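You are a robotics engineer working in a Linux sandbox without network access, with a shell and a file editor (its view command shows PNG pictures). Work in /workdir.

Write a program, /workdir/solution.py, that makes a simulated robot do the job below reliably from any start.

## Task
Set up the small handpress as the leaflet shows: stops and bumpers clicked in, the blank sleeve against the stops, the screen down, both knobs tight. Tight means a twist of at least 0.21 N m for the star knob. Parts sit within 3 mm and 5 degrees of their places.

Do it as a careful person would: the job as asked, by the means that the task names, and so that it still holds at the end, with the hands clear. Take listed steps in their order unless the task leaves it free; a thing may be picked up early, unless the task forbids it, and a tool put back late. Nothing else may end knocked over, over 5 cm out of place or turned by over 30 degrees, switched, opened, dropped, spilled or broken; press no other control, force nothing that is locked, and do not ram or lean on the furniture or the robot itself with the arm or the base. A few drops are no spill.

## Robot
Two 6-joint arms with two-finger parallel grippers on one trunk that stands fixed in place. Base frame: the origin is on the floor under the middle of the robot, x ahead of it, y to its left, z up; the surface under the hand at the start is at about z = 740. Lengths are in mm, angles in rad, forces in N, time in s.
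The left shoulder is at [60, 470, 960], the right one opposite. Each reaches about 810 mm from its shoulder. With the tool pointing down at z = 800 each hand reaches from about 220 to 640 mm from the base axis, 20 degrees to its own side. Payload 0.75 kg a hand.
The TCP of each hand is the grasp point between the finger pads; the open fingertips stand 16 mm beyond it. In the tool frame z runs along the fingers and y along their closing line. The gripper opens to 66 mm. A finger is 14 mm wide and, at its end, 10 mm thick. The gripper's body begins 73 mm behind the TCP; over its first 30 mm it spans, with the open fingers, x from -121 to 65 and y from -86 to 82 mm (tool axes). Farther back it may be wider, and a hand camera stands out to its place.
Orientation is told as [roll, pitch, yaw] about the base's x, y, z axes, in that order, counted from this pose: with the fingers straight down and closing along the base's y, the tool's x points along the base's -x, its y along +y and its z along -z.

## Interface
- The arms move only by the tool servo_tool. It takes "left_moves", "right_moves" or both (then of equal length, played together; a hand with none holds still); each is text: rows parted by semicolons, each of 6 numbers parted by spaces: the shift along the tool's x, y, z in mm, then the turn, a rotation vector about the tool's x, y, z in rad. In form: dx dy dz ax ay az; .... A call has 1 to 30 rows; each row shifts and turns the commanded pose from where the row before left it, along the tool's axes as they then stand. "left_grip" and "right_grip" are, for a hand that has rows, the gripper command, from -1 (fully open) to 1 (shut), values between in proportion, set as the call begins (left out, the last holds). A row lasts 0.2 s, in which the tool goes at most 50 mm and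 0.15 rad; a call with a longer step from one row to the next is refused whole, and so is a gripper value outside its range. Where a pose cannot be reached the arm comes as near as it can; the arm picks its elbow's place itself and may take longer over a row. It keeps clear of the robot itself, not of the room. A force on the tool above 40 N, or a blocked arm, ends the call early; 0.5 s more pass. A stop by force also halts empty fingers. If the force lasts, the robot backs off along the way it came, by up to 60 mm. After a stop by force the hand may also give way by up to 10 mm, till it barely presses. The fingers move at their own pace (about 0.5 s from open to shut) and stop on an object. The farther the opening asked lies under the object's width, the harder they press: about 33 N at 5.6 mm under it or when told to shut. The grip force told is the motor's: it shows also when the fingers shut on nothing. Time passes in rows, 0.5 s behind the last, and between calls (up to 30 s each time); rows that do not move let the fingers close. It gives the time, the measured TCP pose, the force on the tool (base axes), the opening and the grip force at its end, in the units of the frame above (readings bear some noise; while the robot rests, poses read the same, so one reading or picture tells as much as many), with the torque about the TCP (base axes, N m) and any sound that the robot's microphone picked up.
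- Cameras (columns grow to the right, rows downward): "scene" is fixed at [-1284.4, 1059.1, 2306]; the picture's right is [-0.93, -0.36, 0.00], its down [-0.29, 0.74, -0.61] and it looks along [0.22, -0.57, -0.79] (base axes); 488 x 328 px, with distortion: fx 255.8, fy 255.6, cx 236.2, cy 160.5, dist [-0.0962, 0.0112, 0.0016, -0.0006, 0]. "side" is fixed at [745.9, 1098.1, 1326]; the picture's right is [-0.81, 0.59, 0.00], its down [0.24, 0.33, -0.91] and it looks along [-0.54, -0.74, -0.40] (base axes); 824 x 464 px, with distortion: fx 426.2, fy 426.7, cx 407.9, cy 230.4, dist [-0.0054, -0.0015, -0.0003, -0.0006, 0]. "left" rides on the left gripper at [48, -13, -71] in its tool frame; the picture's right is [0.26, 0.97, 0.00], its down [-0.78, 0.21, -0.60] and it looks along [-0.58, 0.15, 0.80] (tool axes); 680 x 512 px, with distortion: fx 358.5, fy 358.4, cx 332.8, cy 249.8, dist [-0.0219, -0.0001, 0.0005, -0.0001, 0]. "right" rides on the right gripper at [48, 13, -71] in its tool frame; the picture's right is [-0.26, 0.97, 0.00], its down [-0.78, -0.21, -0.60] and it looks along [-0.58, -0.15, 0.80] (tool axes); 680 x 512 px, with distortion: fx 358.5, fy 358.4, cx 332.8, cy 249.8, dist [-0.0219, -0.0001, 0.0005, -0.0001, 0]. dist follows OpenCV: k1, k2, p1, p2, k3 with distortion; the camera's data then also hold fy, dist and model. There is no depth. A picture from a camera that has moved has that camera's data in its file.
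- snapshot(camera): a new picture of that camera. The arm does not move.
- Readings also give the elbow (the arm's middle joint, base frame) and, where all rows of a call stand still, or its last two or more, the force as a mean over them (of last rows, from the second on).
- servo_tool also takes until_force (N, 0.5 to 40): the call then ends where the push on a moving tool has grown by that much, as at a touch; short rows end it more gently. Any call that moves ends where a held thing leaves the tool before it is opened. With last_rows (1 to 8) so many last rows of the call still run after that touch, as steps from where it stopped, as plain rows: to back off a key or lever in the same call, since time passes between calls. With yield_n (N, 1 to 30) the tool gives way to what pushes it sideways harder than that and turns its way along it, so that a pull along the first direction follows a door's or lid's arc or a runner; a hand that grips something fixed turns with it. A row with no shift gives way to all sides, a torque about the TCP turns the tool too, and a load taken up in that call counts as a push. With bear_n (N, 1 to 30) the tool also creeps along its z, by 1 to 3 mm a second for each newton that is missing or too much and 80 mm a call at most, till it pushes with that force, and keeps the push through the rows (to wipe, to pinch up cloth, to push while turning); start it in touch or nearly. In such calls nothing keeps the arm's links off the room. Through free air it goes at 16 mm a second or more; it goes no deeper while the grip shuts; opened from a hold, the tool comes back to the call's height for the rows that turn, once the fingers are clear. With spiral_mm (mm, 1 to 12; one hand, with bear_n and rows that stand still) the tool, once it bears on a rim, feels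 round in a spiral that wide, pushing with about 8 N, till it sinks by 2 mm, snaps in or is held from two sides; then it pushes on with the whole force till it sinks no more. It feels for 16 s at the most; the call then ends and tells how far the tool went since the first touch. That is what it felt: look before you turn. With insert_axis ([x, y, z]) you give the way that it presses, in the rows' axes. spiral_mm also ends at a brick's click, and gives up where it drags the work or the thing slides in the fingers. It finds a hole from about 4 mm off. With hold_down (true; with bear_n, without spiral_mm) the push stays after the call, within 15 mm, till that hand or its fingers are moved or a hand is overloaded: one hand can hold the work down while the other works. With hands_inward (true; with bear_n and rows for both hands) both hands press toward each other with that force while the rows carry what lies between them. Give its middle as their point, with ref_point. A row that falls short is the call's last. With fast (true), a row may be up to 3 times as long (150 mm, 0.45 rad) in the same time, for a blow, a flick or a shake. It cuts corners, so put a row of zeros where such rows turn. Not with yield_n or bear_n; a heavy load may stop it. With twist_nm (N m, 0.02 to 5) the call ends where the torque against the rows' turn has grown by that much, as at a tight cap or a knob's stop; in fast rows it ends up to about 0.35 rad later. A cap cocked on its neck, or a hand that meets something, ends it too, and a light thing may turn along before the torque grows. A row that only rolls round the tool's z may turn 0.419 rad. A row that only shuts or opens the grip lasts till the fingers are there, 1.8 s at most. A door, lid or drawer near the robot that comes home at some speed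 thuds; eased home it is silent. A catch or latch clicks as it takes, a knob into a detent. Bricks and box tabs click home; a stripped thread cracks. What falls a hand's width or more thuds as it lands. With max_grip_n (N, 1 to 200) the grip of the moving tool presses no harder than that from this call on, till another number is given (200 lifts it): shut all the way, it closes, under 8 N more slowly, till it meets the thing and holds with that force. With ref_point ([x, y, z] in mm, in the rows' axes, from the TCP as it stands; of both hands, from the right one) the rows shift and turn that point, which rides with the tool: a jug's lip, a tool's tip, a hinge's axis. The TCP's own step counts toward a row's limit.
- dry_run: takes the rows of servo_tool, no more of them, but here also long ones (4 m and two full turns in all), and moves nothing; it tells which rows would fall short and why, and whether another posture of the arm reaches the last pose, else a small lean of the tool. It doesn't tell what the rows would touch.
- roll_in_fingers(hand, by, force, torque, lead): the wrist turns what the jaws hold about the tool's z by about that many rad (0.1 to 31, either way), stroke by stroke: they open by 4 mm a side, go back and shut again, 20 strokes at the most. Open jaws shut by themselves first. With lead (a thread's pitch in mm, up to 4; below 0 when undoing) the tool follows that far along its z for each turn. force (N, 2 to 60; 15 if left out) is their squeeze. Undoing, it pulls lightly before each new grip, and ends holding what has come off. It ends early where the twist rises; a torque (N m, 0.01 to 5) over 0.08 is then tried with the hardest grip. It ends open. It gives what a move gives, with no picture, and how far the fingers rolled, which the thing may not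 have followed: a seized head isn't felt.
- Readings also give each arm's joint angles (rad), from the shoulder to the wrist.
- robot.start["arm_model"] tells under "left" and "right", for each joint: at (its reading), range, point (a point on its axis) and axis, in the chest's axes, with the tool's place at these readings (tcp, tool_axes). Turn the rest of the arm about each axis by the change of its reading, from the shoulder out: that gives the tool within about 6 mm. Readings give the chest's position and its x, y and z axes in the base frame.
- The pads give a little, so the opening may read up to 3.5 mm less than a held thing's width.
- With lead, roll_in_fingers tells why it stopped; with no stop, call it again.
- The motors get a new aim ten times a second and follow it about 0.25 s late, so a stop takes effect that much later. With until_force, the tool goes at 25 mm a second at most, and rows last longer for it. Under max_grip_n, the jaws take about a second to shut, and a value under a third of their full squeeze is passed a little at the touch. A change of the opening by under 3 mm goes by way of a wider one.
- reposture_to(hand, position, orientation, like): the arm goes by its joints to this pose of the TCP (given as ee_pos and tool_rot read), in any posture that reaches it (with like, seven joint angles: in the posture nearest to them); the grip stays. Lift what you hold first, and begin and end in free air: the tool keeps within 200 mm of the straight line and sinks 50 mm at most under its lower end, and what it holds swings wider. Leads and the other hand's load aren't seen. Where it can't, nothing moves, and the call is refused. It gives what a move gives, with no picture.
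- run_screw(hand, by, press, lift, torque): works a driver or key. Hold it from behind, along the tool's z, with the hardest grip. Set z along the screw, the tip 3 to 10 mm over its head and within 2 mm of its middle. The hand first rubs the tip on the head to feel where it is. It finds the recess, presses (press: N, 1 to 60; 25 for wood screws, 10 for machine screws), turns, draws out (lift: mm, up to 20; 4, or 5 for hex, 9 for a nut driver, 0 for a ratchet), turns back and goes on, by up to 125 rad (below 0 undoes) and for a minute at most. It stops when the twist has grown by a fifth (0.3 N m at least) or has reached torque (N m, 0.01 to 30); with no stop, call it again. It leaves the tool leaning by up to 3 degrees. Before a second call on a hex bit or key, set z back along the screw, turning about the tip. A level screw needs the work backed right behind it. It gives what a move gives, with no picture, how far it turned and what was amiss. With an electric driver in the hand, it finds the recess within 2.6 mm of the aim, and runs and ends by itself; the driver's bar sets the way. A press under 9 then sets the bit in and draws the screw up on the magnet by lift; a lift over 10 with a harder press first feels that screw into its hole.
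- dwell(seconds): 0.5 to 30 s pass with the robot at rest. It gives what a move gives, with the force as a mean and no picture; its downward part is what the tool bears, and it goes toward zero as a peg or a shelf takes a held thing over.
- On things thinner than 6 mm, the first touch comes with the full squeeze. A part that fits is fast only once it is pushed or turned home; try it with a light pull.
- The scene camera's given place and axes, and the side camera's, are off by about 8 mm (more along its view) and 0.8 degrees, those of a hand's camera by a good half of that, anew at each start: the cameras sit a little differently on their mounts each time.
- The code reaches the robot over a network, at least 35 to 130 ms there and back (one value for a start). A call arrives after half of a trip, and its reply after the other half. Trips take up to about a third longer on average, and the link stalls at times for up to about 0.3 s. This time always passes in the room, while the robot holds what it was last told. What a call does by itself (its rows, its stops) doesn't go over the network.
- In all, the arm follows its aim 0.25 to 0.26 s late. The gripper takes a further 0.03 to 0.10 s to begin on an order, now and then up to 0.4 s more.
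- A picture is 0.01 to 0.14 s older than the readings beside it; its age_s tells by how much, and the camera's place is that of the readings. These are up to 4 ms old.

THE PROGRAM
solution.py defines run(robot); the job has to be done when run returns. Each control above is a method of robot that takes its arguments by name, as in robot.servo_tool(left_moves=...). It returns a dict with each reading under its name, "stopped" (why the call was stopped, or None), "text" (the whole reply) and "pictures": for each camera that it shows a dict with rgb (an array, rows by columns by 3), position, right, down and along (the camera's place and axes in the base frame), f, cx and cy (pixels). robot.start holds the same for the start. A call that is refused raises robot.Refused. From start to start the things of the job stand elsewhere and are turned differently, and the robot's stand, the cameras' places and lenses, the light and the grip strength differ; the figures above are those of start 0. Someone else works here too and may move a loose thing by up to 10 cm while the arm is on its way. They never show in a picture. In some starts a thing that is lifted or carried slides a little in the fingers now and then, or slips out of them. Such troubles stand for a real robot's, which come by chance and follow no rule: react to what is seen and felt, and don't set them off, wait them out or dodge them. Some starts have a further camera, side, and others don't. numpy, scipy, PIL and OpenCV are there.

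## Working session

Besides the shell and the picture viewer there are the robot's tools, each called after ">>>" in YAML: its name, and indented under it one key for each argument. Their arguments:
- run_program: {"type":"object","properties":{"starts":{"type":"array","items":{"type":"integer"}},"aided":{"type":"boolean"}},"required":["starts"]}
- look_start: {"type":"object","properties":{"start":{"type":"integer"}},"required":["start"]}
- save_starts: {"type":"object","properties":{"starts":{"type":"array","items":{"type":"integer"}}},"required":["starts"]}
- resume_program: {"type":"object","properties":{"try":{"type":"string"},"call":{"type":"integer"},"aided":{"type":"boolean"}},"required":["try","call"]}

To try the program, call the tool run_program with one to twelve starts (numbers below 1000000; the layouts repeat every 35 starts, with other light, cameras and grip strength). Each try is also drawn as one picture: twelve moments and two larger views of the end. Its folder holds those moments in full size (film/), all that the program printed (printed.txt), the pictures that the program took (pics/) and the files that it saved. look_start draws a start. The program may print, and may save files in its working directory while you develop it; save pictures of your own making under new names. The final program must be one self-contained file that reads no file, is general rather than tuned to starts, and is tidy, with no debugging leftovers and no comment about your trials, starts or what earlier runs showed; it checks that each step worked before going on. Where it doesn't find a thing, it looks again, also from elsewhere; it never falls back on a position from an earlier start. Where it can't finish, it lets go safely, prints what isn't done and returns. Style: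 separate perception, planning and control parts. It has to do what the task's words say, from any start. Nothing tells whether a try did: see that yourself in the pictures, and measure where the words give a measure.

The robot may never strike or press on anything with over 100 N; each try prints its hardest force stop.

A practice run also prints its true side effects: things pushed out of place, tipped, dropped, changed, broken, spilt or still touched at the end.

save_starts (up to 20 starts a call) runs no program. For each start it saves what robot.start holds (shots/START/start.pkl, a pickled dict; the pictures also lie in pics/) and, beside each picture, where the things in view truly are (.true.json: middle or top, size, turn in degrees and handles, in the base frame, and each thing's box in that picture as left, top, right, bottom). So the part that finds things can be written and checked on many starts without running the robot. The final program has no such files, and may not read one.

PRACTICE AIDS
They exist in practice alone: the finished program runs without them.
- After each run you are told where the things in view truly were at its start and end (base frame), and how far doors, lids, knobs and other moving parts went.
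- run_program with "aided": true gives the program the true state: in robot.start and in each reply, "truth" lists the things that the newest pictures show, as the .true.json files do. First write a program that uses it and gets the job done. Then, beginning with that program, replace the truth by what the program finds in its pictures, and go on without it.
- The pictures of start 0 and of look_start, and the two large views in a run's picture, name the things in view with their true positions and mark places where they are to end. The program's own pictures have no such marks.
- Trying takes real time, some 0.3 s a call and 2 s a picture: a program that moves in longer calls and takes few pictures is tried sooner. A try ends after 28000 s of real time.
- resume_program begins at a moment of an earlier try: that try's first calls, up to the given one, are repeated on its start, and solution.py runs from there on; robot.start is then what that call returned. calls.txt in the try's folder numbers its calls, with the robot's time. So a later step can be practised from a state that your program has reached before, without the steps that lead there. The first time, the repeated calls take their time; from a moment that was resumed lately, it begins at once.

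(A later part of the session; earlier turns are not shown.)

```bash
cd /workdir && cat src/00_head.py src/10_geometry.py src/20_shapes.py src/21_hand.py src/22_parts.py
```

```text
"""Set up the sleeve handpress in the order of its leaflet.

Parts of this file: geometry and kinematics, models of the things, perception,
planning, control, and the steps of the job. Lengths are in mm, angles in rad,
and poses are 4 x 4 matrices in the base frame unless a name says otherwise.
"""
import copy
import functools
import itertools

import cv2
import numpy as np
from scipy import sparse
from scipy.sparse.linalg import spsolve
from scipy.spatial import ConvexHull, cKDTree
from scipy.spatial.transform import Rotation

cv2.setNumThreads(1)

HANDS = ("left", "right")
DEG = np.pi / 180
X, Y, Z = np.eye(3)


class Failure(Exception):
    """A step did not work out."""


# ----------------------------------------------------------------------------
# Geometry
# ----------------------------------------------------------------------------

def unit(v):
    v = np.asarray(v, float)
    return v / np.maximum(np.linalg.norm(v, axis=-1, keepdims=True), 1e-12)


def wrap(angle):
    return (angle + np.pi) % (2 * np.pi) - np.pi


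def rot(vector):
    return cv2.Rodrigues(np.asarray(vector, float))[0]


def rotvec(R):
    return Rotation.from_matrix(R[:3, :3]).as_rotvec()


def pose(p=(0, 0, 0), R=None):
    T = np.eye(4)
    T[:3, 3] = p
    if R is not None:
        T[:3, :3] = R
    return T


def level(x, y, z, yaw=0.0):
    return pose((x, y, z), rot(Z * yaw))


def inverse(T):
    return pose(-T[:3, :3].T @ T[:3, 3], T[:3, :3].T)


def carry(T, points):
    return np.asarray(points, float) @ T[:3, :3].T + T[:3, 3]


def shifted(T, shift):
    return pose(T[:3, 3] + shift, T[:3, :3])


def turned(T, vector, point):
    """T turned by a rotation vector about a point."""
    R = rot(vector)
    return pose(point + R @ (T[:3, 3] - point), R @ T[:3, :3])


def nudged(T, twist):
    """T shifted by twist[:3] and turned about its own origin by twist[3:]."""
    return pose(T[:3, 3] + twist[:3], rot(twist[3:]) @ T[:3, :3])


def twist_between(A, B):
    return np.r_[B[:3, 3] - A[:3, 3], rotvec(B[:3, :3] @ A[:3, :3].T)]


def yaw_of(T):
    return np.arctan2(T[1, 0] - T[0, 1], T[0, 0] + T[1, 1])


def tilt_of(T):
    return np.arccos(np.clip(T[2, 2], -1, 1))


def gap(A, B):
    return np.linalg.norm(A[:3, 3] - B[:3, 3])


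class Convex:
    """A convex solid: the points with normals @ point <= limits."""

    def __init__(self, corners):
        hull = ConvexHull(corners)
        planes = np.unique(np.round(hull.equations, 5), axis=0)
        self.normals, self.limits = planes[:, :3], -planes[:, 3]
        self.corners = hull.points[hull.vertices]

    def distance(self, points):
        """Height of points over the nearest face; below zero inside."""
        return (points @ self.normals.T - self.limits).max(-1)

    def hides(self, points, eye, grow=-0.2):
        """Which points does the solid cover, seen from the eye?"""
        start = self.normals @ eye - self.limits - grow
        slope = (points - eye) @ self.normals.T
        cross = -start / np.where(np.abs(slope) < 1e-9, 1e-9, slope)
        enter = np.where(slope <= -1e-9, cross, 0).max(1)
        leave = np.where(slope > -1e-9, cross, 1).min(1)
        return enter < leave


# ----------------------------------------------------------------------------
# Kinematics
# ----------------------------------------------------------------------------

class Chain:
    """A six-joint arm whose last three axes meet in the wrist."""

    JOINTS = [0, 1, 3, 4, 5, 6]

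    def __init__(self, model, chest):
        T = np.eye(4)
        axes, points = [], []
        for j in self.JOINTS:
            axis, point = np.array(model["axis"][j]), np.array(model["point"][j])
            axes.append(T[:3, :3] @ axis)
            points.append(carry(T, point))
            T = T @ turned(np.eye(4), -unit(axis) * model["at"][j], point)
        self.sign = np.sign(axes[0][2])
        self.shoulder = points[1] + chest
        self.upper = (points[2] - points[1]) * [1, 0, 1]
        self.forearm = np.linalg.norm(points[4] - points[2])
        self.hand = np.linalg.norm(carry(T, model["tcp"]) - points[4])
        self.low, self.high = np.array(model["range"])[self.JOINTS].T

    def joints(self, q):
        """Axes and points of the joints, and the tool's pose."""
        R, point, axes, points = np.eye(3), self.shoulder, [], []
        links = (0 * Z, self.upper, self.forearm * Z, 0 * Z, 0 * Z, self.hand * Z)
        for angle, axis, link in zip(q, (self.sign * Z, Y, Y, self.sign * Z, Y, self.sign * Z), links):
            axes.append(R @ axis)
            points.append(point)
            R = R @ rot(axis * angle)
            point = point + R @ link
        return np.array(axes), np.array(points), pose(point, R)

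    def forward(self, q):
        return self.joints(q)[2]

    def jacobian(self, q, point):
        """Shift of a point that rides with the tool, and its turn, per joint."""
        axes, points, _ = self.joints(q)
        return np.c_[np.cross(axes, point - points), axes].T

    def solve(self, T):
        """Joint angles with the elbow up and the wrist bent down, for one pose or many; NaN out of reach."""
        x, y, z = np.moveaxis(T[..., :3, 3] - self.hand * T[..., :3, 2] - self.shoulder, -1, 0)
        upper, kink = np.linalg.norm(self.upper), np.arctan2(self.upper[0], self.upper[2])
        cosine = (x * x + y * y + z * z - upper ** 2 - self.forearm ** 2) / (2 * upper * self.forearm)
        bend, waist = np.arccos(np.where(np.abs(cosine) <= 1, cosine, np.nan)), np.arctan2(y, x)
        lift = (np.arctan2(np.hypot(x, y), z) - kink
                - np.arctan2(self.forearm * np.sin(bend), upper + self.forearm * cosine))
        side = np.stack([-np.sin(waist), np.cos(waist), 0 * waist], -1)
        slope = (lift + bend + kink)[..., None]
        along = np.cross(side, Z) * np.sin(slope) + Z * np.cos(slope)
        M = np.stack([np.cross(side, along), side, along], -2) @ T[..., :3, :3]
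        return np.stack([self.sign * waist, lift, bend + kink, self.sign * np.arctan2(M[..., 1, 2], M[..., 0, 2]),
                         np.arccos(np.clip(M[..., 2, 2], -1, 1)),
                         self.sign * np.arctan2(M[..., 2, 1], -M[..., 2, 0])], -1)


DOWN = np.diag([-1.0, 1.0, -1.0])


def tool_axes(heading, tilt=0.0, roll=0.0):
    """Fingers down, then tilted toward the heading, then rolled about themselves."""
    return rot(Z * heading) @ rot(-Y * tilt) @ DOWN @ rot(Z * roll)


# ----------------------------------------------------------------------------
# Models of the things
# ----------------------------------------------------------------------------

def rectangle(x0, x1, y0, y1):
    return np.array([[x0, y0], [x1, y0], [x1, y1], [x0, y1]], float)


def circle(radius, centre=(0, 0), count=20):
    angles = np.arange(count) * 2 * np.pi / count
    return np.c_[np.cos(angles), np.sin(angles)] * np.reshape(radius, (-1, 1)) + centre


def raised(outline, z):
    return np.c_[outline, np.full(len(outline), float(z))]


class Shape:
    """Convex solids, and points on the edges that a camera can see on them."""

    def __init__(self, step):
        self.step = step
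        self.solids = []
        self.edges = np.zeros((0, 4, 3))    # point, tangent, normals of the two faces
        self.sharp = np.zeros(0, bool)      # the others show only as a silhouette

    def edge(self, a, b, first, second, sharp=True, count=None):
        count = count or max(1, int(round(np.linalg.norm(b - a) / self.step)))
        rows = [[a + (b - a) * (i + 0.5) / count, unit(b - a), first, second] for i in range(count)]
        self.edges = np.concatenate([self.edges, rows])
        self.sharp = np.r_[self.sharp, [sharp] * count]
        return self

    def mark(self, outline, z, facing=Z):
        """An outline that lies in a face, such as the rim of a hole."""
        points = raised(outline, z)
        for a, b in zip(points, np.roll(points, -1, 0)):
            self.edge(a, b, facing, facing)
        return self

    def solid(self, outline, z0, z1):
        self.solids.append(Convex(np.r_[raised(outline, z0), raised(outline, z1)]))
        return self

    def prism(self, outline, z0, z1, foot=True, core=None):
        """An upright prism; core is the convex part of an outline that is not convex."""
        low, high = raised(outline, z0), raised(outline, z1)
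        sides = unit(np.cross(np.roll(low, -1, 0) - low, Z))
        for i, side in enumerate(sides):
            j = (i + 1) % len(sides)
            self.edge(high[i], high[j], Z, side)
            if foot:
                self.edge(low[i], low[j], -Z, side)
            self.edge(low[j], high[j], side, sides[j], sharp=side @ sides[j] < 0.5)
        return self.solid(outline if core is None else core, z0, z1)

    def lathe(self, profile, sharp, count=20):
        """A convex turned part, given by radii and heights from below; sharp lists the rings that stand out."""
        rings = [raised(circle(radius, count=count), z) for radius, z in profile]
        faces = [unit(np.cross(np.roll(low, -1, 0) - low, high - low)) for low, high in zip(rings, rings[1:])]
        faces = [np.tile(-Z, (count, 1)), *faces, np.tile(Z, (count, 1))]
        for k, ring in enumerate(rings):
            for i in range(count):
                j = (i + 1) % count
                self.edge(ring[i], ring[j], faces[k][i], faces[k + 1][i], sharp=k in sharp)
                if k and profile[k][1] - profile[k - 1][1] > 2:
                    self.edge(rings[k - 1][j], ring[j], faces[k][i], faces[k][j], sharp=False)
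        self.solids.append(Convex(np.concatenate(rings)))
        return self

    def corners(self):
        return np.concatenate([solid.corners for solid in self.solids])

    def distance(self, points):
        return np.min([solid.distance(points) for solid in self.solids], 0)

    def facing(self, eye):
        """Which edge points are turned toward an eye, given in the shape's frame."""
        sight = unit(eye - self.edges[:, 0])
        first, second = (self.edges[:, 2] * sight).sum(1), (self.edges[:, 3] * sight).sum(1)
        return np.where(self.sharp, np.maximum(first, second) > 0.12, first * second < 0)


# A finger, with y counted outward from its pad.
FINGER = [
    Convex([[-2.4, 0, 16.6], [7.7, 0, 17.6], [-2.4, 2, 16.6], [7.7, 2, 17.6], [-14, 2.5, -15], [17, 1.5, -15],
            [-11, 14, -15], [14, 16, -15]]),
    Convex([[-14, 2.5, -15], [17, 1.5, -15], [-11, 14, -15], [14, 16, -15], [-30, 6, -60], [30, 1, -50],
            [-26, 34, -60], [26, 32, -45], [26, 1, -39]]),
    Convex([[26, 1, -39], [26, 42, -39], [28, 1, -50], [28, 56, -50], [34, 4, -62], [34, 56, -62], [34, 4, -75],
            [34, 56, -75], [-30, 6, -60], [-30, 6, -75], [-26, 56, -60], [-26, 56, -75], [14, 42, -39]]),
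]
# The body of the right hand; that of the left one is its mirror image.
BODY = [Convex(list(itertools.product(*spans))) for spans in (
    ((-36, 36), (-86, 86), (-103, -73)),        # the rail of the fingers
    ((-121, -36), (-25, 25), (-115, -73)),      # the bracket
    ((36, 65), (-2, 28), (-105, -68)),          # the camera
    ((-42, 42), (-40, 40), (-225, -103)))]      # the wrist
# Corners of the line that a finger's silhouette follows in its own camera.
FINGER_LINE = np.array([[-20.13, 4.94, -33.4], [-2.27, -0.02, 16.62], [7.69, 0.36, 18.1], [12.19, 11.91, -5.9]])
FINGERTIP = np.array([2.7, 0.0, 16.5])
FULL_OPENING = 66.0


TABLE, BOARD_TOP, BED_TOP = 740.0, 748.0, 770.0

# Places on the bed, whose frame lies in the middle of its top with x toward the hinge.
RECESS = (-10.0, 25.0)
STOP_HOLES = [(75.0, 58.5), (-95.0, 58.5), (-146.6, 25.0)]
BUMPER_HOLES = [(-154.0, 89.0), (-154.0, -39.0)]
STUDS = [(139.0, 73.0), (139.0, -23.0)]
SLOT = (-60.0, -90.0)
NOTCH = (-10.0, -10.5)
SCREEN_SEAT = level(-5, 25, 6)
HINGE_TOP, STUD_TOP, STEM = 6.0, 41.0, 8.0


def bed_shape():
    shape = Shape(8).prism(rectangle(-180, 180, -120, 120), -30, 0, foot=False)
    shape.solids.clear()
    shape.solid(rectangle(-180, 180, -120, 120), -30, -9)
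    for block in ((-180, -136.5, -120, 120), (116.5, 180, -120, 120), (-137, -30, 50.5, 120), (10, 117, 50.5, 120),
                  (-137, -30, -120, -0.5), (10, 117, -120, -0.5), (-31, 11, 71, 120), (-31, 11, -120, -21)):
        shape.solid(rectangle(*block), -10, 0)
    half = np.array([[-126.5, 25.5], [-20, 25.5], [-20, 46], [20, 46], [20, 25.5], [126.5, 25.5]])
    shape.mark(np.r_[half, -half] + RECESS, 0)
    for hole in STOP_HOLES:
        shape.mark(circle(4, hole, 12), 0).mark(circle(7, hole, 12), 0)
    for hole in BUMPER_HOLES:
        shape.mark(circle(5, hole, 12), 0)
    shape.prism(rectangle(-118, -2, -104, -76), 0, 12).mark(rectangle(-108, -12, -94, -86), 12)
    shape.mark(rectangle(122, 163, -50, 100), HINGE_TOP).solid(rectangle(122, 163, -50, 100), 0, HINGE_TOP)
    shape.solid(rectangle(163, 178, -50, 100), 0, 13)
    shape.step = 4
    for stud in STUDS:
        shape.prism(circle(3, stud, 12), HINGE_TOP, STUD_TOP, foot=False)
    return shape


def tray_shape():
    shape = Shape(8).prism(rectangle(-170, 170, -128, 128), -8, 0, foot=False)
    shape.prism(rectangle(-150, 90, 96, 112), 0, 12.5).prism(rectangle(18, 38, -50, 70), 0, 10)
    shape.prism(rectangle(111, 139, -46, 74), 0, 19)
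    for x in (-85, 85):
        shape.prism(rectangle(x - 6, x + 6, -128, -66), 0, 10)
    return shape


def board_shape():
    shape = Shape(8).prism(rectangle(-170, 170, -130, 130), -8, 0, foot=False)
    for x in (-100, 100):
        shape.prism(rectangle(x - 6, x + 6, -120, 120), 0, 10)
    return shape


def screen_shape():
    shape = Shape(8).prism(rectangle(-160, 160, -80, 80), 0, 20).mark(rectangle(-138, 128, -58, 58), 20)
    shape.solids.clear()
    for bar in ((-160, -138, -80, 80), (128, 160, -80, 80), (-139, 129, 58, 80), (-139, 129, -80, -58)):
        shape.solid(rectangle(*bar), 0, 20)
    shape.solid(rectangle(-139, 129, -59, 59), 0, 1)
    return shape.mark(circle(3.8, (144, 48), 10), 20).mark(circle(3.8, (144, -48), 10), 20)


def peg_shape(head, height, stem):
    shape = Shape(3).lathe([(head, 0), (head, height - 0.8), (head - 0.7, height)], (0, 2))
    return shape.lathe([(stem - 0.8, -STEM), (stem, 0.8 - STEM), (stem, 0)], (0, 2), 12)


def knob_shape():
    star = circle(14.6 + 1.74 * np.cos(np.arange(36) * np.pi / 3), count=36)
    return Shape(3).prism(star, 11, 23, core=circle(14.6, count=12)).prism(circle(7.5, count=12), 0, 11)


def jaw_shape():
    shape = Shape(3).prism(rectangle(-15, 21.3, -21, 21), 0, 8).prism(rectangle(17.6, 21.3, -21, 21), -8, 0)
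    return shape.mark(circle(3.4, count=12), 8)


def squeegee_shape():
    return Shape(5).prism(rectangle(-45, 45, -9, 9), 18, 73).prism(rectangle(-47, 47, -3, 3), 0, 18)


class Kind:
    """A sort of thing, with its shape.

    Fold is how many turns about its z leave it the same (0: any), drop how far over its seat it may
    be let go, and squeeze the hardest grip that it gets.
    """

    def __init__(self, name, shape, fold=1, drop=0.0, squeeze=200):
        self.name, self.shape, self.fold, self.drop, self.squeeze = name, shape, fold, drop, squeeze

    def twins(self, T, count=24):
        """The poses that cannot be told from T."""
        count = self.fold or count
        if not self.fold and abs(T[2, 2]) < 0.98:
            T = T @ level(0, 0, 0, np.arctan2(T[2, 1], T[2, 0]))
        return [T @ level(0, 0, 0, 2 * np.pi * k / count) for k in range(count)]


BED = Kind("bed", bed_shape())
TRAY = Kind("tray", tray_shape())
BOARD = Kind("board", board_shape(), fold=2)
PLATEN = Kind("platen", Shape(8).prism(rectangle(-126, 126, -25, 25), 0, 9), fold=2, drop=1)
STOP = Kind("stop", peg_shape(11, 5, 3.9), fold=0, drop=4)
BUMPER = Kind("bumper", peg_shape(10, 6, 4.8), fold=0, drop=4)
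SLEEVE = Kind("sleeve", Shape(8).prism(rectangle(-125, 125, -22, 22), 0, 3, foot=False), fold=2, drop=5, squeeze=12)
SCREEN = Kind("screen", screen_shape())
JAW = Kind("jaw", jaw_shape(), drop=3)
KNOB = Kind("knob", knob_shape(), fold=0)
SQUEEGEE = Kind("squeegee", squeegee_shape(), fold=2)

# The leaflet's steps in their order: each part, and its seat in the bed's frame.
LEAFLET = [(PLATEN, level(*RECESS, -9)),
           *[(STOP, level(*hole, 0)) for hole in STOP_HOLES],
           *[(BUMPER, level(*hole, 0)) for hole in BUMPER_HOLES],
           (SLEEVE, level(-10.6, 25.5, 0)),
           (SCREEN, SCREEN_SEAT),
           *[(JAW, level(*stud, 26)) for stud in STUDS],
           *[(KNOB, level(*stud, 34)) for stud in STUDS],
           (SQUEEGEE, level(*SLOT, 0))]


class Thing:
    """One thing on the table or in a hand."""

    def __init__(self, kind, T):
        self.kind, self.pose = kind, T
        self.seat = None    # its pose in the bed's frame, once it is fitted

    @property
    def shape(self):
        return self.kind.shape

    @property
    def place(self):
        return self.pose[:3, 3]
```

```bash
cd /workdir && cat src/30_view.py src/31_calib.py src/35_scene.py
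```

```text
# ----------------------------------------------------------------------------
# Perception: pictures and edges
# ----------------------------------------------------------------------------

def sample(image, pixels):
    """Interpolated values of an image at an array of pixel positions."""
    flat = pixels.reshape(-1, pixels.shape[-2], 2).astype(np.float32)
    values = cv2.remap(image, flat, None, cv2.INTER_LINEAR, borderMode=cv2.BORDER_REPLICATE)
    return values.reshape(pixels.shape[:-1] + image.shape[2:]).astype(np.float32)


def colour_step(difference, mean):
    """Size of a change of colour, relative to the brightness at which it happens."""
    grey = difference.mean(-1)
    tint = difference - grey[..., None]
    return np.sqrt(grey ** 2 + (tint ** 2).sum(-1)) / (mean.mean(-1) + 25)


class View:
    """A picture of a hand camera, with the pose from which it was taken."""

    def __init__(self, eye, picture, q, opening):
        self.eye, self.q, self.opening = eye, q, opening
        self.rgb = np.ascontiguousarray(picture["rgb"][:, :, :3])
        self.K = np.array([[picture["f"], 0, picture["cx"] - 0.5],
                           [0, picture.get("fy", picture["f"]), picture["cy"] - 0.5], [0, 0, 1]])
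        self.dist = np.asarray(picture.get("dist", np.zeros(5)), float)
        self.pose = eye.tool(q) @ eye.mount
        self.mask = None

    @property
    def origin(self):
        return self.pose[:3, 3]

    @property
    def tool(self):
        return self.pose @ inverse(self.eye.mount)

    def pixels(self, local):
        """Pixels of points given in the camera's frame."""
        depth = np.maximum(local[..., 2], 1.0)
        x, y = local[..., 0] / depth, local[..., 1] / depth
        k1, k2, p1, p2, _ = self.dist
        r2 = np.minimum(x * x + y * y, 3.0)
        radial = 1 + r2 * (k1 + k2 * r2)
        u = x * radial + 2 * p1 * x * y + p2 * (r2 + 2 * x * x)
        v = y * radial + p1 * (r2 + 2 * y * y) + 2 * p2 * x * y
        return np.stack([self.K[0, 0] * u + self.K[0, 2], self.K[1, 1] * v + self.K[1, 2]], -1)

    def project(self, points):
        return self.pixels((points - self.origin) @ self.pose[:3, :3])

    def slopes(self, points):
        """Change of each point's pixel with its place (n x 2 x 3)."""
        return np.stack([self.project(points + 0.05 * a) - self.project(points - 0.05 * a)
                         for a in (X, Y, Z)], -1) * 10

    def rays(self, pixels):
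        flat = cv2.undistortPoints(np.asarray(pixels, float).reshape(-1, 1, 2), self.K, self.dist)[:, 0]
        return unit(np.c_[flat, np.ones(len(flat))] @ self.pose[:3, :3].T)

    def on_plane(self, pixels, z):
        rays = self.rays(pixels)
        return self.origin + rays * ((z - self.origin[2]) / np.minimum(rays[:, 2:], -1e-3))

    def free(self):
        """The pixels that the fingers leave free."""
        if self.mask is None:
            self.mask = np.full(self.rgb.shape[:2], 255, np.uint8)
            to_camera = inverse(self.eye.mount)
            for side, solid in itertools.product((1, -1), FINGER):
                corners = carry(to_camera, (solid.corners + Y * self.opening / 2) * [1, side, 1])
                cuts = [a + (b - a) * (a[2] - 8) / (a[2] - b[2])
                        for a in corners[corners[:, 2] > 8] for b in corners[corners[:, 2] <= 8]]
                hull = cv2.convexHull(self.pixels(np.array([*corners[corners[:, 2] > 8], *cuts])).astype(np.int32))
                cv2.fillConvexPoly(self.mask, hull, 0)
            self.mask = cv2.erode(self.mask, np.ones((5, 5), np.uint8), borderValue=0,
                                  borderType=cv2.BORDER_CONSTANT)
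        return self.mask

    def shows(self, points):
        pixels = np.round(self.project(points)).astype(int)
        height, width = self.rgb.shape[:2]
        u, v = np.clip(pixels[..., 0], 0, width - 1), np.clip(pixels[..., 1], 0, height - 1)
        return (self.free()[v, u] > 0) & ((points - self.origin) @ self.pose[:3, 2] > 20)


class Edges:
    """The edge points of a posed shape that one view shows."""

    def __init__(self, view, shape, T, others=()):
        eye = carry(inverse(T), view.origin)
        points = carry(T, shape.edges[:, 0])
        index = np.flatnonzero(shape.facing(eye) & view.shows(points))
        for other, S in [(shape, T), *others]:
            local, eye = carry(inverse(S), points), carry(inverse(S), view.origin)
            for solid in other.solids:
                if len(index):
                    index = index[~solid.hides(local[index], eye, -0.2 if other is shape else 0.0)]
        self.view, self.index, self.points = view, index, points[index]
        self.pixels = view.project(self.points)
        slopes = view.slopes(self.points)
        self.along = unit(np.einsum("nij,nj->ni", slopes, shape.edges[index, 1] @ T[:3, :3].T))
        self.across = self.along[:, ::-1] * [1, -1]
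        self.slopes = np.einsum("ni,nij->nj", self.across, slopes)

    def contrast(self, reach):
        """Offsets across the edges, and how strong an edge the picture has at each."""
        offsets = np.arange(-reach - 2, reach + 3.0)
        line = self.pixels[:, None] + self.across[:, None] * offsets[:, None]
        left, middle, right = (sample(self.view.rgb, line + k * self.along[:, None]) for k in (-1.5, 0, 1.5))
        mean = (left + middle + right) / 3
        across = colour_step(mean[:, 2:] - mean[:, :-2], mean[:, 1:-1])
        along = colour_step(right - left, mean)[:, 1:-1] / 1.5
        return offsets[1:-1], np.maximum(across - 0.7 * along, 0)

    def search(self, reach):
        """Per point: how many pixels away the likeliest edge lies, and its weight."""
        if not len(self.index):
            return np.zeros(0), np.zeros(0)
        offsets, strength = self.contrast(reach)
        before, at, after = strength[:, :-2], strength[:, 1:-1], strength[:, 2:]
        merit = np.sqrt(at) * (at >= before) * (at >= after) * np.exp(-0.7 * (offsets[1:-1] / reach) ** 2)
        n, k = np.arange(len(merit)), merit.argmax(1)
        a, b, c = before[n, k], at[n, k], after[n, k]
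        found = offsets[k + 1] + np.clip(0.5 * (a - c) / np.minimum(a - 2 * b + c, -1e-6), -0.5, 0.5)
        return found, np.clip((b - 0.02) / 0.08, 0, 1) * (merit[n, k] > 0)

    def support(self):
        """Per point, from 0 to 1: does the picture have an edge right there?"""
        found, weight = self.search(2)
        return weight * np.exp(-0.5 * (found / 0.9) ** 2)

    def rows(self, about):
        """Change of each offset with a twist of the shape about a point."""
        return np.c_[self.slopes, np.cross(self.points - about, self.slopes)]


def robust_solve(rows, found, weight, scale, stiffness, pull):
    """The step x that best meets rows @ x = found and stays near pull, with few false edges heeded."""
    step = np.zeros(rows.shape[1])
    for width in (3 * scale, 1.5 * scale, scale, scale):
        w = weight / (1 + ((rows @ step - found) / width) ** 2) ** 2 / max(1.0, scale) ** 2
        step = np.linalg.solve(rows.T @ (rows * w[:, None]) + stiffness, rows.T @ (w * found) + stiffness @ pull)
    return step


def fit_shape(shape, T, views, slack, others=(), reaches=(6, 4, 2, 2), pinned=(0, 0, 0)):
    """Move a shape onto its edges; slack is how far it may shift and turn per axis, but not along pinned."""
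    start, stiffness = T, np.diag(1 / np.asarray(slack, float) ** 2)
    stiffness[:3, :3] += 50 * np.outer(pinned, pinned)
    for reach in reaches:
        seen = [Edges(view, shape, T, others) for view in views]
        found, weight = np.concatenate([edges.search(reach) for edges in seen], 1)
        rows = np.concatenate([edges.rows(T[:3, 3]) for edges in seen])
        T = nudged(T, robust_solve(rows, found, weight, 0.4 * reach, stiffness, twist_between(T, start)))
    return T


def agreement(shape, T, views, others=()):
    """The share of a shape's edges that the views confirm, and how many points tell so."""
    support = np.concatenate([Edges(view, shape, T, others).support() for view in views])
    return support.sum() / (len(support) + 8), len(support)


# ----------------------------------------------------------------------------
# Perception: where the hands and their cameras truly are
# ----------------------------------------------------------------------------

def camera_pose(picture):
    axes = Rotation.from_matrix(np.c_[picture["right"], picture["down"], picture["along"]]).as_matrix()
    return pose(picture["position"], axes)


class Eye:
    """An arm as it truly is: the offsets of its joints and the seat of its camera."""

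    def __init__(self, chain, picture, q):
        self.chain = chain
        self.offsets = np.zeros(6)
        self.mount = inverse(chain.forward(q)) @ camera_pose(picture)
        self.mount_prior = self.mount

    def tool(self, q):
        return self.chain.forward(q + self.offsets)

    def seat(self, views):
        """Find the camera's place from the open fingers, which stand still in its pictures."""
        view = views[0]
        grey = np.sort([cv2.cvtColor(v.rgb, cv2.COLOR_RGB2GRAY) for v in views], 0)[-2:].mean(0)
        bright = np.log(grey.astype(np.float32) + 15)
        line = np.concatenate([np.linspace(a, b, n + 2)[1:-1] for a, b, n in
                               zip(FINGER_LINE, FINGER_LINE[1:], (20, 5, 16))])
        ahead = np.repeat(unit(np.diff(FINGER_LINE, axis=0)), (20, 5, 16), 0)
        points = np.concatenate([(line + Y * view.opening / 2) * [1, s, 1] for s in (1, -1)])
        tangents = np.concatenate([ahead * [s, 1, s] for s in (1, -1)])
        R, origin = self.mount[:3, :3], self.mount[:3, 3]

        def pixels(shift):
            return view.pixels((points - origin - shift) @ R)

        outward = unit(pixels(-0.1 * tangents) - pixels(0 * Z))[:, ::-1] * [1, -1]
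        best = np.zeros(3)
        for step, width, span in ((1.5, 7, 9), (0.5, 3, 4), (0.15, 1.5, 4), (0.05, 1.2, 3)):
            grid = best + step * (np.indices([2 * span + 1] * 3).reshape(3, -1).T - span) @ R.T
            places = pixels(grid[:, None])
            soft = cv2.GaussianBlur(bright if step > 0.2 else grey.astype(np.float32) / 100, (0, 0), width / 2)
            rise = sample(soft, places + width * outward / 2) - sample(soft, places - width * outward / 2)
            best = grid[rise.mean(1).argmax()]
        self.mount = self.mount_prior = shifted(self.mount, best)
        for v in views:
            v.pose, v.mask = self.tool(v.q) @ self.mount, None


def find_tracks(views, height):
    """Spots of texture that show in several views: rough places, and (view, spot, u, v) rows."""
    sift, clahe = cv2.SIFT_create(1500, contrastThreshold=0.012), cv2.createCLAHE(2, (4, 4))
    features = []
    for view in views:
        keys, codes = sift.detectAndCompute(clahe.apply(cv2.cvtColor(view.rgb, cv2.COLOR_RGB2GRAY)),
                                            cv2.erode(view.free(), np.ones((11, 11), np.uint8)))
        if not keys:
            raise Failure("a camera shows nothing")
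        pixels = np.array([key.pt for key in keys]) - 0.25
        places = view.on_plane(pixels, height)
        near = np.linalg.norm(places - view.origin, axis=1) < 560
        local = view.rays(pixels) @ view.pose[:3, :3]
        features.append((pixels[near], np.sqrt(codes / codes.sum(1, keepdims=True))[near],
                         places[near].astype(np.float32), (local[:, :2] / local[:, 2:])[near]))
    parent = {}

    def root(item):
        while parent.setdefault(item, item) != item:
            item = parent[item]
        return item

    for (i, a), (j, b) in itertools.combinations(enumerate(features), 2):
        close = np.maximum(*(np.abs(a[2][:, None, k] - b[2][:, k]) for k in (0, 1))) < 80
        ours, theirs = np.flatnonzero(close.any(1)), np.flatnonzero(close.any(0))
        if min(len(ours), len(theirs)) < 40:
            continue
        alike = (a[1][ours] @ b[1][theirs].T) * close[np.ix_(ours, theirs)]
        match, mutual, n = alike.argmax(1), alike.argmax(0), np.arange(len(ours))
        best = alike[n, match]
        alike[n, match] = 0
        good = (1 - best < 0.65 * np.minimum(1 - alike.max(1), 0.25)) & (mutual[match] == n)
        ours, theirs = ours[good], theirs[match[good]]
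        if len(ours) < 12:
            continue
        _, fits = cv2.findEssentialMat(a[3][ours], b[3][theirs], np.eye(3), cv2.RANSAC, 0.99, 0.003, 150)
        if fits is not None and fits.sum() >= 10:
            for k, m in zip(ours[fits[:, 0] > 0], theirs[fits[:, 0] > 0]):
                parent[root((i, k))] = root((j, m))
    tracks = {}
    for item in list(parent):
        tracks.setdefault(root(item), []).append(item)
    tracks = [t for t in tracks.values() if len(t) >= 3 and len({i for i, _ in t}) == len(t)]
    if len(tracks) < 60:
        raise Failure("the pictures share too little to find the arms' true poses")
    places = np.array([np.mean([features[i][2][k] for i, k in t], 0) for t in tracks], float)
    return places, np.array([[i, n, *features[i][0][k]] for n, t in enumerate(tracks) for i, k in t])


class Bundle:
    """Joint offsets, camera seats, views and texture spots, adjusted together."""

    SCATTER = np.array([0.6] * 3 + [0.002] * 3)     # of a view about what the joints tell
    OFFSETS = np.array([0.02, 0.012, 0.015, 0.05, 0.05, 0.05])
    SEAT = np.array([0.4] * 3 + [0.006] * 3)

    def __init__(self, views, height):
        self.views = list(views)
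        self.eyes = list(dict.fromkeys(view.eye for view in views))
        self.spots, self.sightings = find_tracks(views, height)
        self.error = np.inf

    def adjust(self, scales, shape=None, T=None, others=()):
        """Returns the refined pose T of a level shape, if one is given."""
        for scale in scales:
            eyes_at = 6 * len(self.views)
            shape_at = eyes_at + 12 * len(self.eyes)
            spots_at = shape_at + 6
            blocks = []     # rows, their columns, and what they should come to

            def add(rows, columns, target):
                blocks.append((rows, np.broadcast_to(columns, rows.shape), target))

            errors = []
            for i, view in enumerate(self.views):
                own, eye = 6 * i + np.arange(6), view.eye
                sightings = self.sightings[self.sightings[:, 0] == i]
                index = sightings[:, 1].astype(int)
                points = self.spots[index]
                miss, slopes = sightings[:, 2:] - view.project(points), view.slopes(points)
                errors.append(np.linalg.norm(miss, axis=1))
                weight = 2 / np.sqrt(1 + (errors[-1] / scale) ** 2)
                columns = np.c_[np.tile(own, (len(index), 1)), spots_at + 3 * index[:, None] + np.arange(3)]
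                for k in (0, 1):
                    rows = np.c_[-slopes[:, k], -np.cross(points - view.origin, slopes[:, k]), slopes[:, k]]
                    add(rows * weight[:, None], columns, miss[:, k] * weight)
                if shape is not None:
                    edges = Edges(view, shape, T, others)
                    found, weight = edges.search(max(2, round(2 * scale)))
                    weight = np.sqrt(weight) / (1 + (found / (1.5 * scale)) ** 2)
                    add(np.c_[-edges.rows(view.origin), edges.rows(T[:3, 3])] * weight[:, None],
                        np.r_[own, shape_at + np.arange(6)], found * weight)
                tool = eye.tool(view.q)
                told, R = tool @ eye.mount, tool[:3, :3]
                seat = np.block([[R, np.cross(R.T, told[:3, 3] - carry(tool, FINGERTIP)).T], [0 * R, R]])
                rows = np.c_[np.eye(6), -eye.chain.jacobian(view.q + eye.offsets, told[:3, 3]), -seat]
                add(rows / self.SCATTER[:, None], np.r_[own, eyes_at + 12 * self.eyes.index(eye) + np.arange(12)],
                    twist_between(view.pose, told) / self.SCATTER)
            for i, eye in enumerate(self.eyes):
                back = eye.mount_prior @ inverse(eye.mount)
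                slack = np.r_[self.OFFSETS, self.SEAT]
                add(1 / slack[:, None], eyes_at + 12 * i + np.arange(12)[:, None],
                    np.r_[-eye.offsets, carry(back, FINGERTIP) - FINGERTIP, rotvec(back)] / slack)
            damping = np.r_[[0.01] * 3, 1e5, 1e5, 1, np.full(self.spots.size, 0.01)]
            add(damping[:, None], shape_at + np.arange(len(damping))[:, None], 0 * damping)
            widths = np.concatenate([np.full(len(rows), rows.shape[1]) for rows, _, _ in blocks])
            A = sparse.csr_matrix((np.concatenate([b[0].ravel() for b in blocks]),
                                   np.concatenate([b[1].ravel() for b in blocks]), np.r_[0, widths.cumsum()]))
            step = spsolve((A.T @ A).tocsc(), A.T @ np.concatenate([b[2] for b in blocks]),
                           permc_spec="MMD_AT_PLUS_A")
            for i, view in enumerate(self.views):
                view.pose = nudged(view.pose, step[6 * i:6 * i + 6])
            for i, eye in enumerate(self.eyes):
                offsets, shift, turn = np.split(step[eyes_at + 12 * i:][:12], [6, 9])
                eye.offsets = eye.offsets + offsets
                eye.mount = shifted(turned(eye.mount, turn, FINGERTIP), shift)
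            if shape is not None:
                T = nudged(T, step[shape_at:spots_at])
            self.spots = self.spots + step[spots_at:].reshape(-1, 3)
            self.error = np.median(np.concatenate(errors))
        return T


# ----------------------------------------------------------------------------
# Perception: the things on the table
# ----------------------------------------------------------------------------

def fit_in_hand(kind, G, view, rough):
    """The pose of a held thing in the tool's frame, starting from G, and how well the hand's picture confirms it."""
    own = copy.copy(view)
    own.pose = view.eye.mount
    pivot = 0.05 if kind.fold else 0.01
    slack = (2, 2, 2, 0.1, 0.1, 0.2) if rough else (2, 0.3, 2, 0.01, pivot, 0.02)
    best = fit_shape(kind.shape, G, [own], slack, (), (10, 6, 4, 2, 2), unit(FINGERTIP - own.origin))
    score = agreement(kind.shape, best, [own])[0]
    if score > 0.55 and gap(best, G) < 1.5:
        return best, score
    down, slipped = -view.tool[2, :3] * [1, 0, 1], []
    for angle, way, aside in itertools.product((0, -0.15, 0.15, -0.35, 0.35, -0.6, 0.6), (-3, 0, 3, 7), (0, -4, 4)):
        start = shifted(turned(G, angle * Y, FINGERTIP - 4 * Z), way * down + aside * np.cross(down, Y))
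        T = fit_shape(kind.shape, start, [own], (2, 0.3, 2, 0.01, 0.1, 0.02), (), (8, 4, 2))
        slipped.append((agreement(kind.shape, T, [own])[0] - 0.08 - 0.08 * abs(angle) - 0.004 * gap(T, G), T))
    merit, T = max(slipped, key=lambda pair: pair[0])
    return (T, merit + 0.08) if merit > score else (best, score)


class Scene:
    """What is known of the things on the table."""

    def __init__(self):
        self.things = []
        self.bed = None

    def all(self, kind):
        return [thing for thing in self.things if thing.kind is kind]

    def loose(self, kind):
        return [thing for thing in self.all(kind) if thing.seat is None]

    def others(self, thing):
        """The shapes that may hide a thing."""
        return [(other.shape, other.pose) for other in self.things
                if other is not thing and gap(other.pose, thing.pose) < 320]

    def refit(self, thing, views, slack, reaches=(10, 6, 4, 2, 2)):
        """Move a thing onto its edges in some views. Returns how well it then agrees with them."""
        others = self.others(thing)
        thing.pose = fit_shape(thing.shape, thing.pose, views, slack, others, reaches)
        return agreement(thing.shape, thing.pose, views, others)[0]

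    def refit_resting(self, thing, views):
        """Refit a thing that can only have slid or turned on what it lies on."""
        smooth = thing.kind in (STOP, BUMPER) and abs(thing.pose[2, 2]) > 0.98
        return self.refit(thing, views, (3, 3, 0.15, 0.003, 0.003, 0.001 if smooth else 0.06))

    def move_bed(self, T):
        self.bed.pose = T
        for thing in self.things:
            if thing.seat is not None:
                thing.pose = T @ thing.seat

    def refit_bed(self, views, slack=2.5):
        """Find the bed anew in some views, since it slides rather easily."""
        bed = self.bed
        bed.pose = level(*bed.place[:2], self.bed_height, yaw_of(bed.pose))
        reaches = (24, 16, 10, 6, 4, 2, 2) if slack > 4 else (8, 5, 3, 2)
        score = self.refit(bed, views, (slack, slack, 0.7, 0.002, 0.002, slack / 150), reaches)
        self.move_bed(bed.pose)
        return score

    def settle(self, thing, seat):
        """Note a thing as fitted to the bed."""
        thing.seat, thing.pose = seat, self.bed.pose @ seat
```

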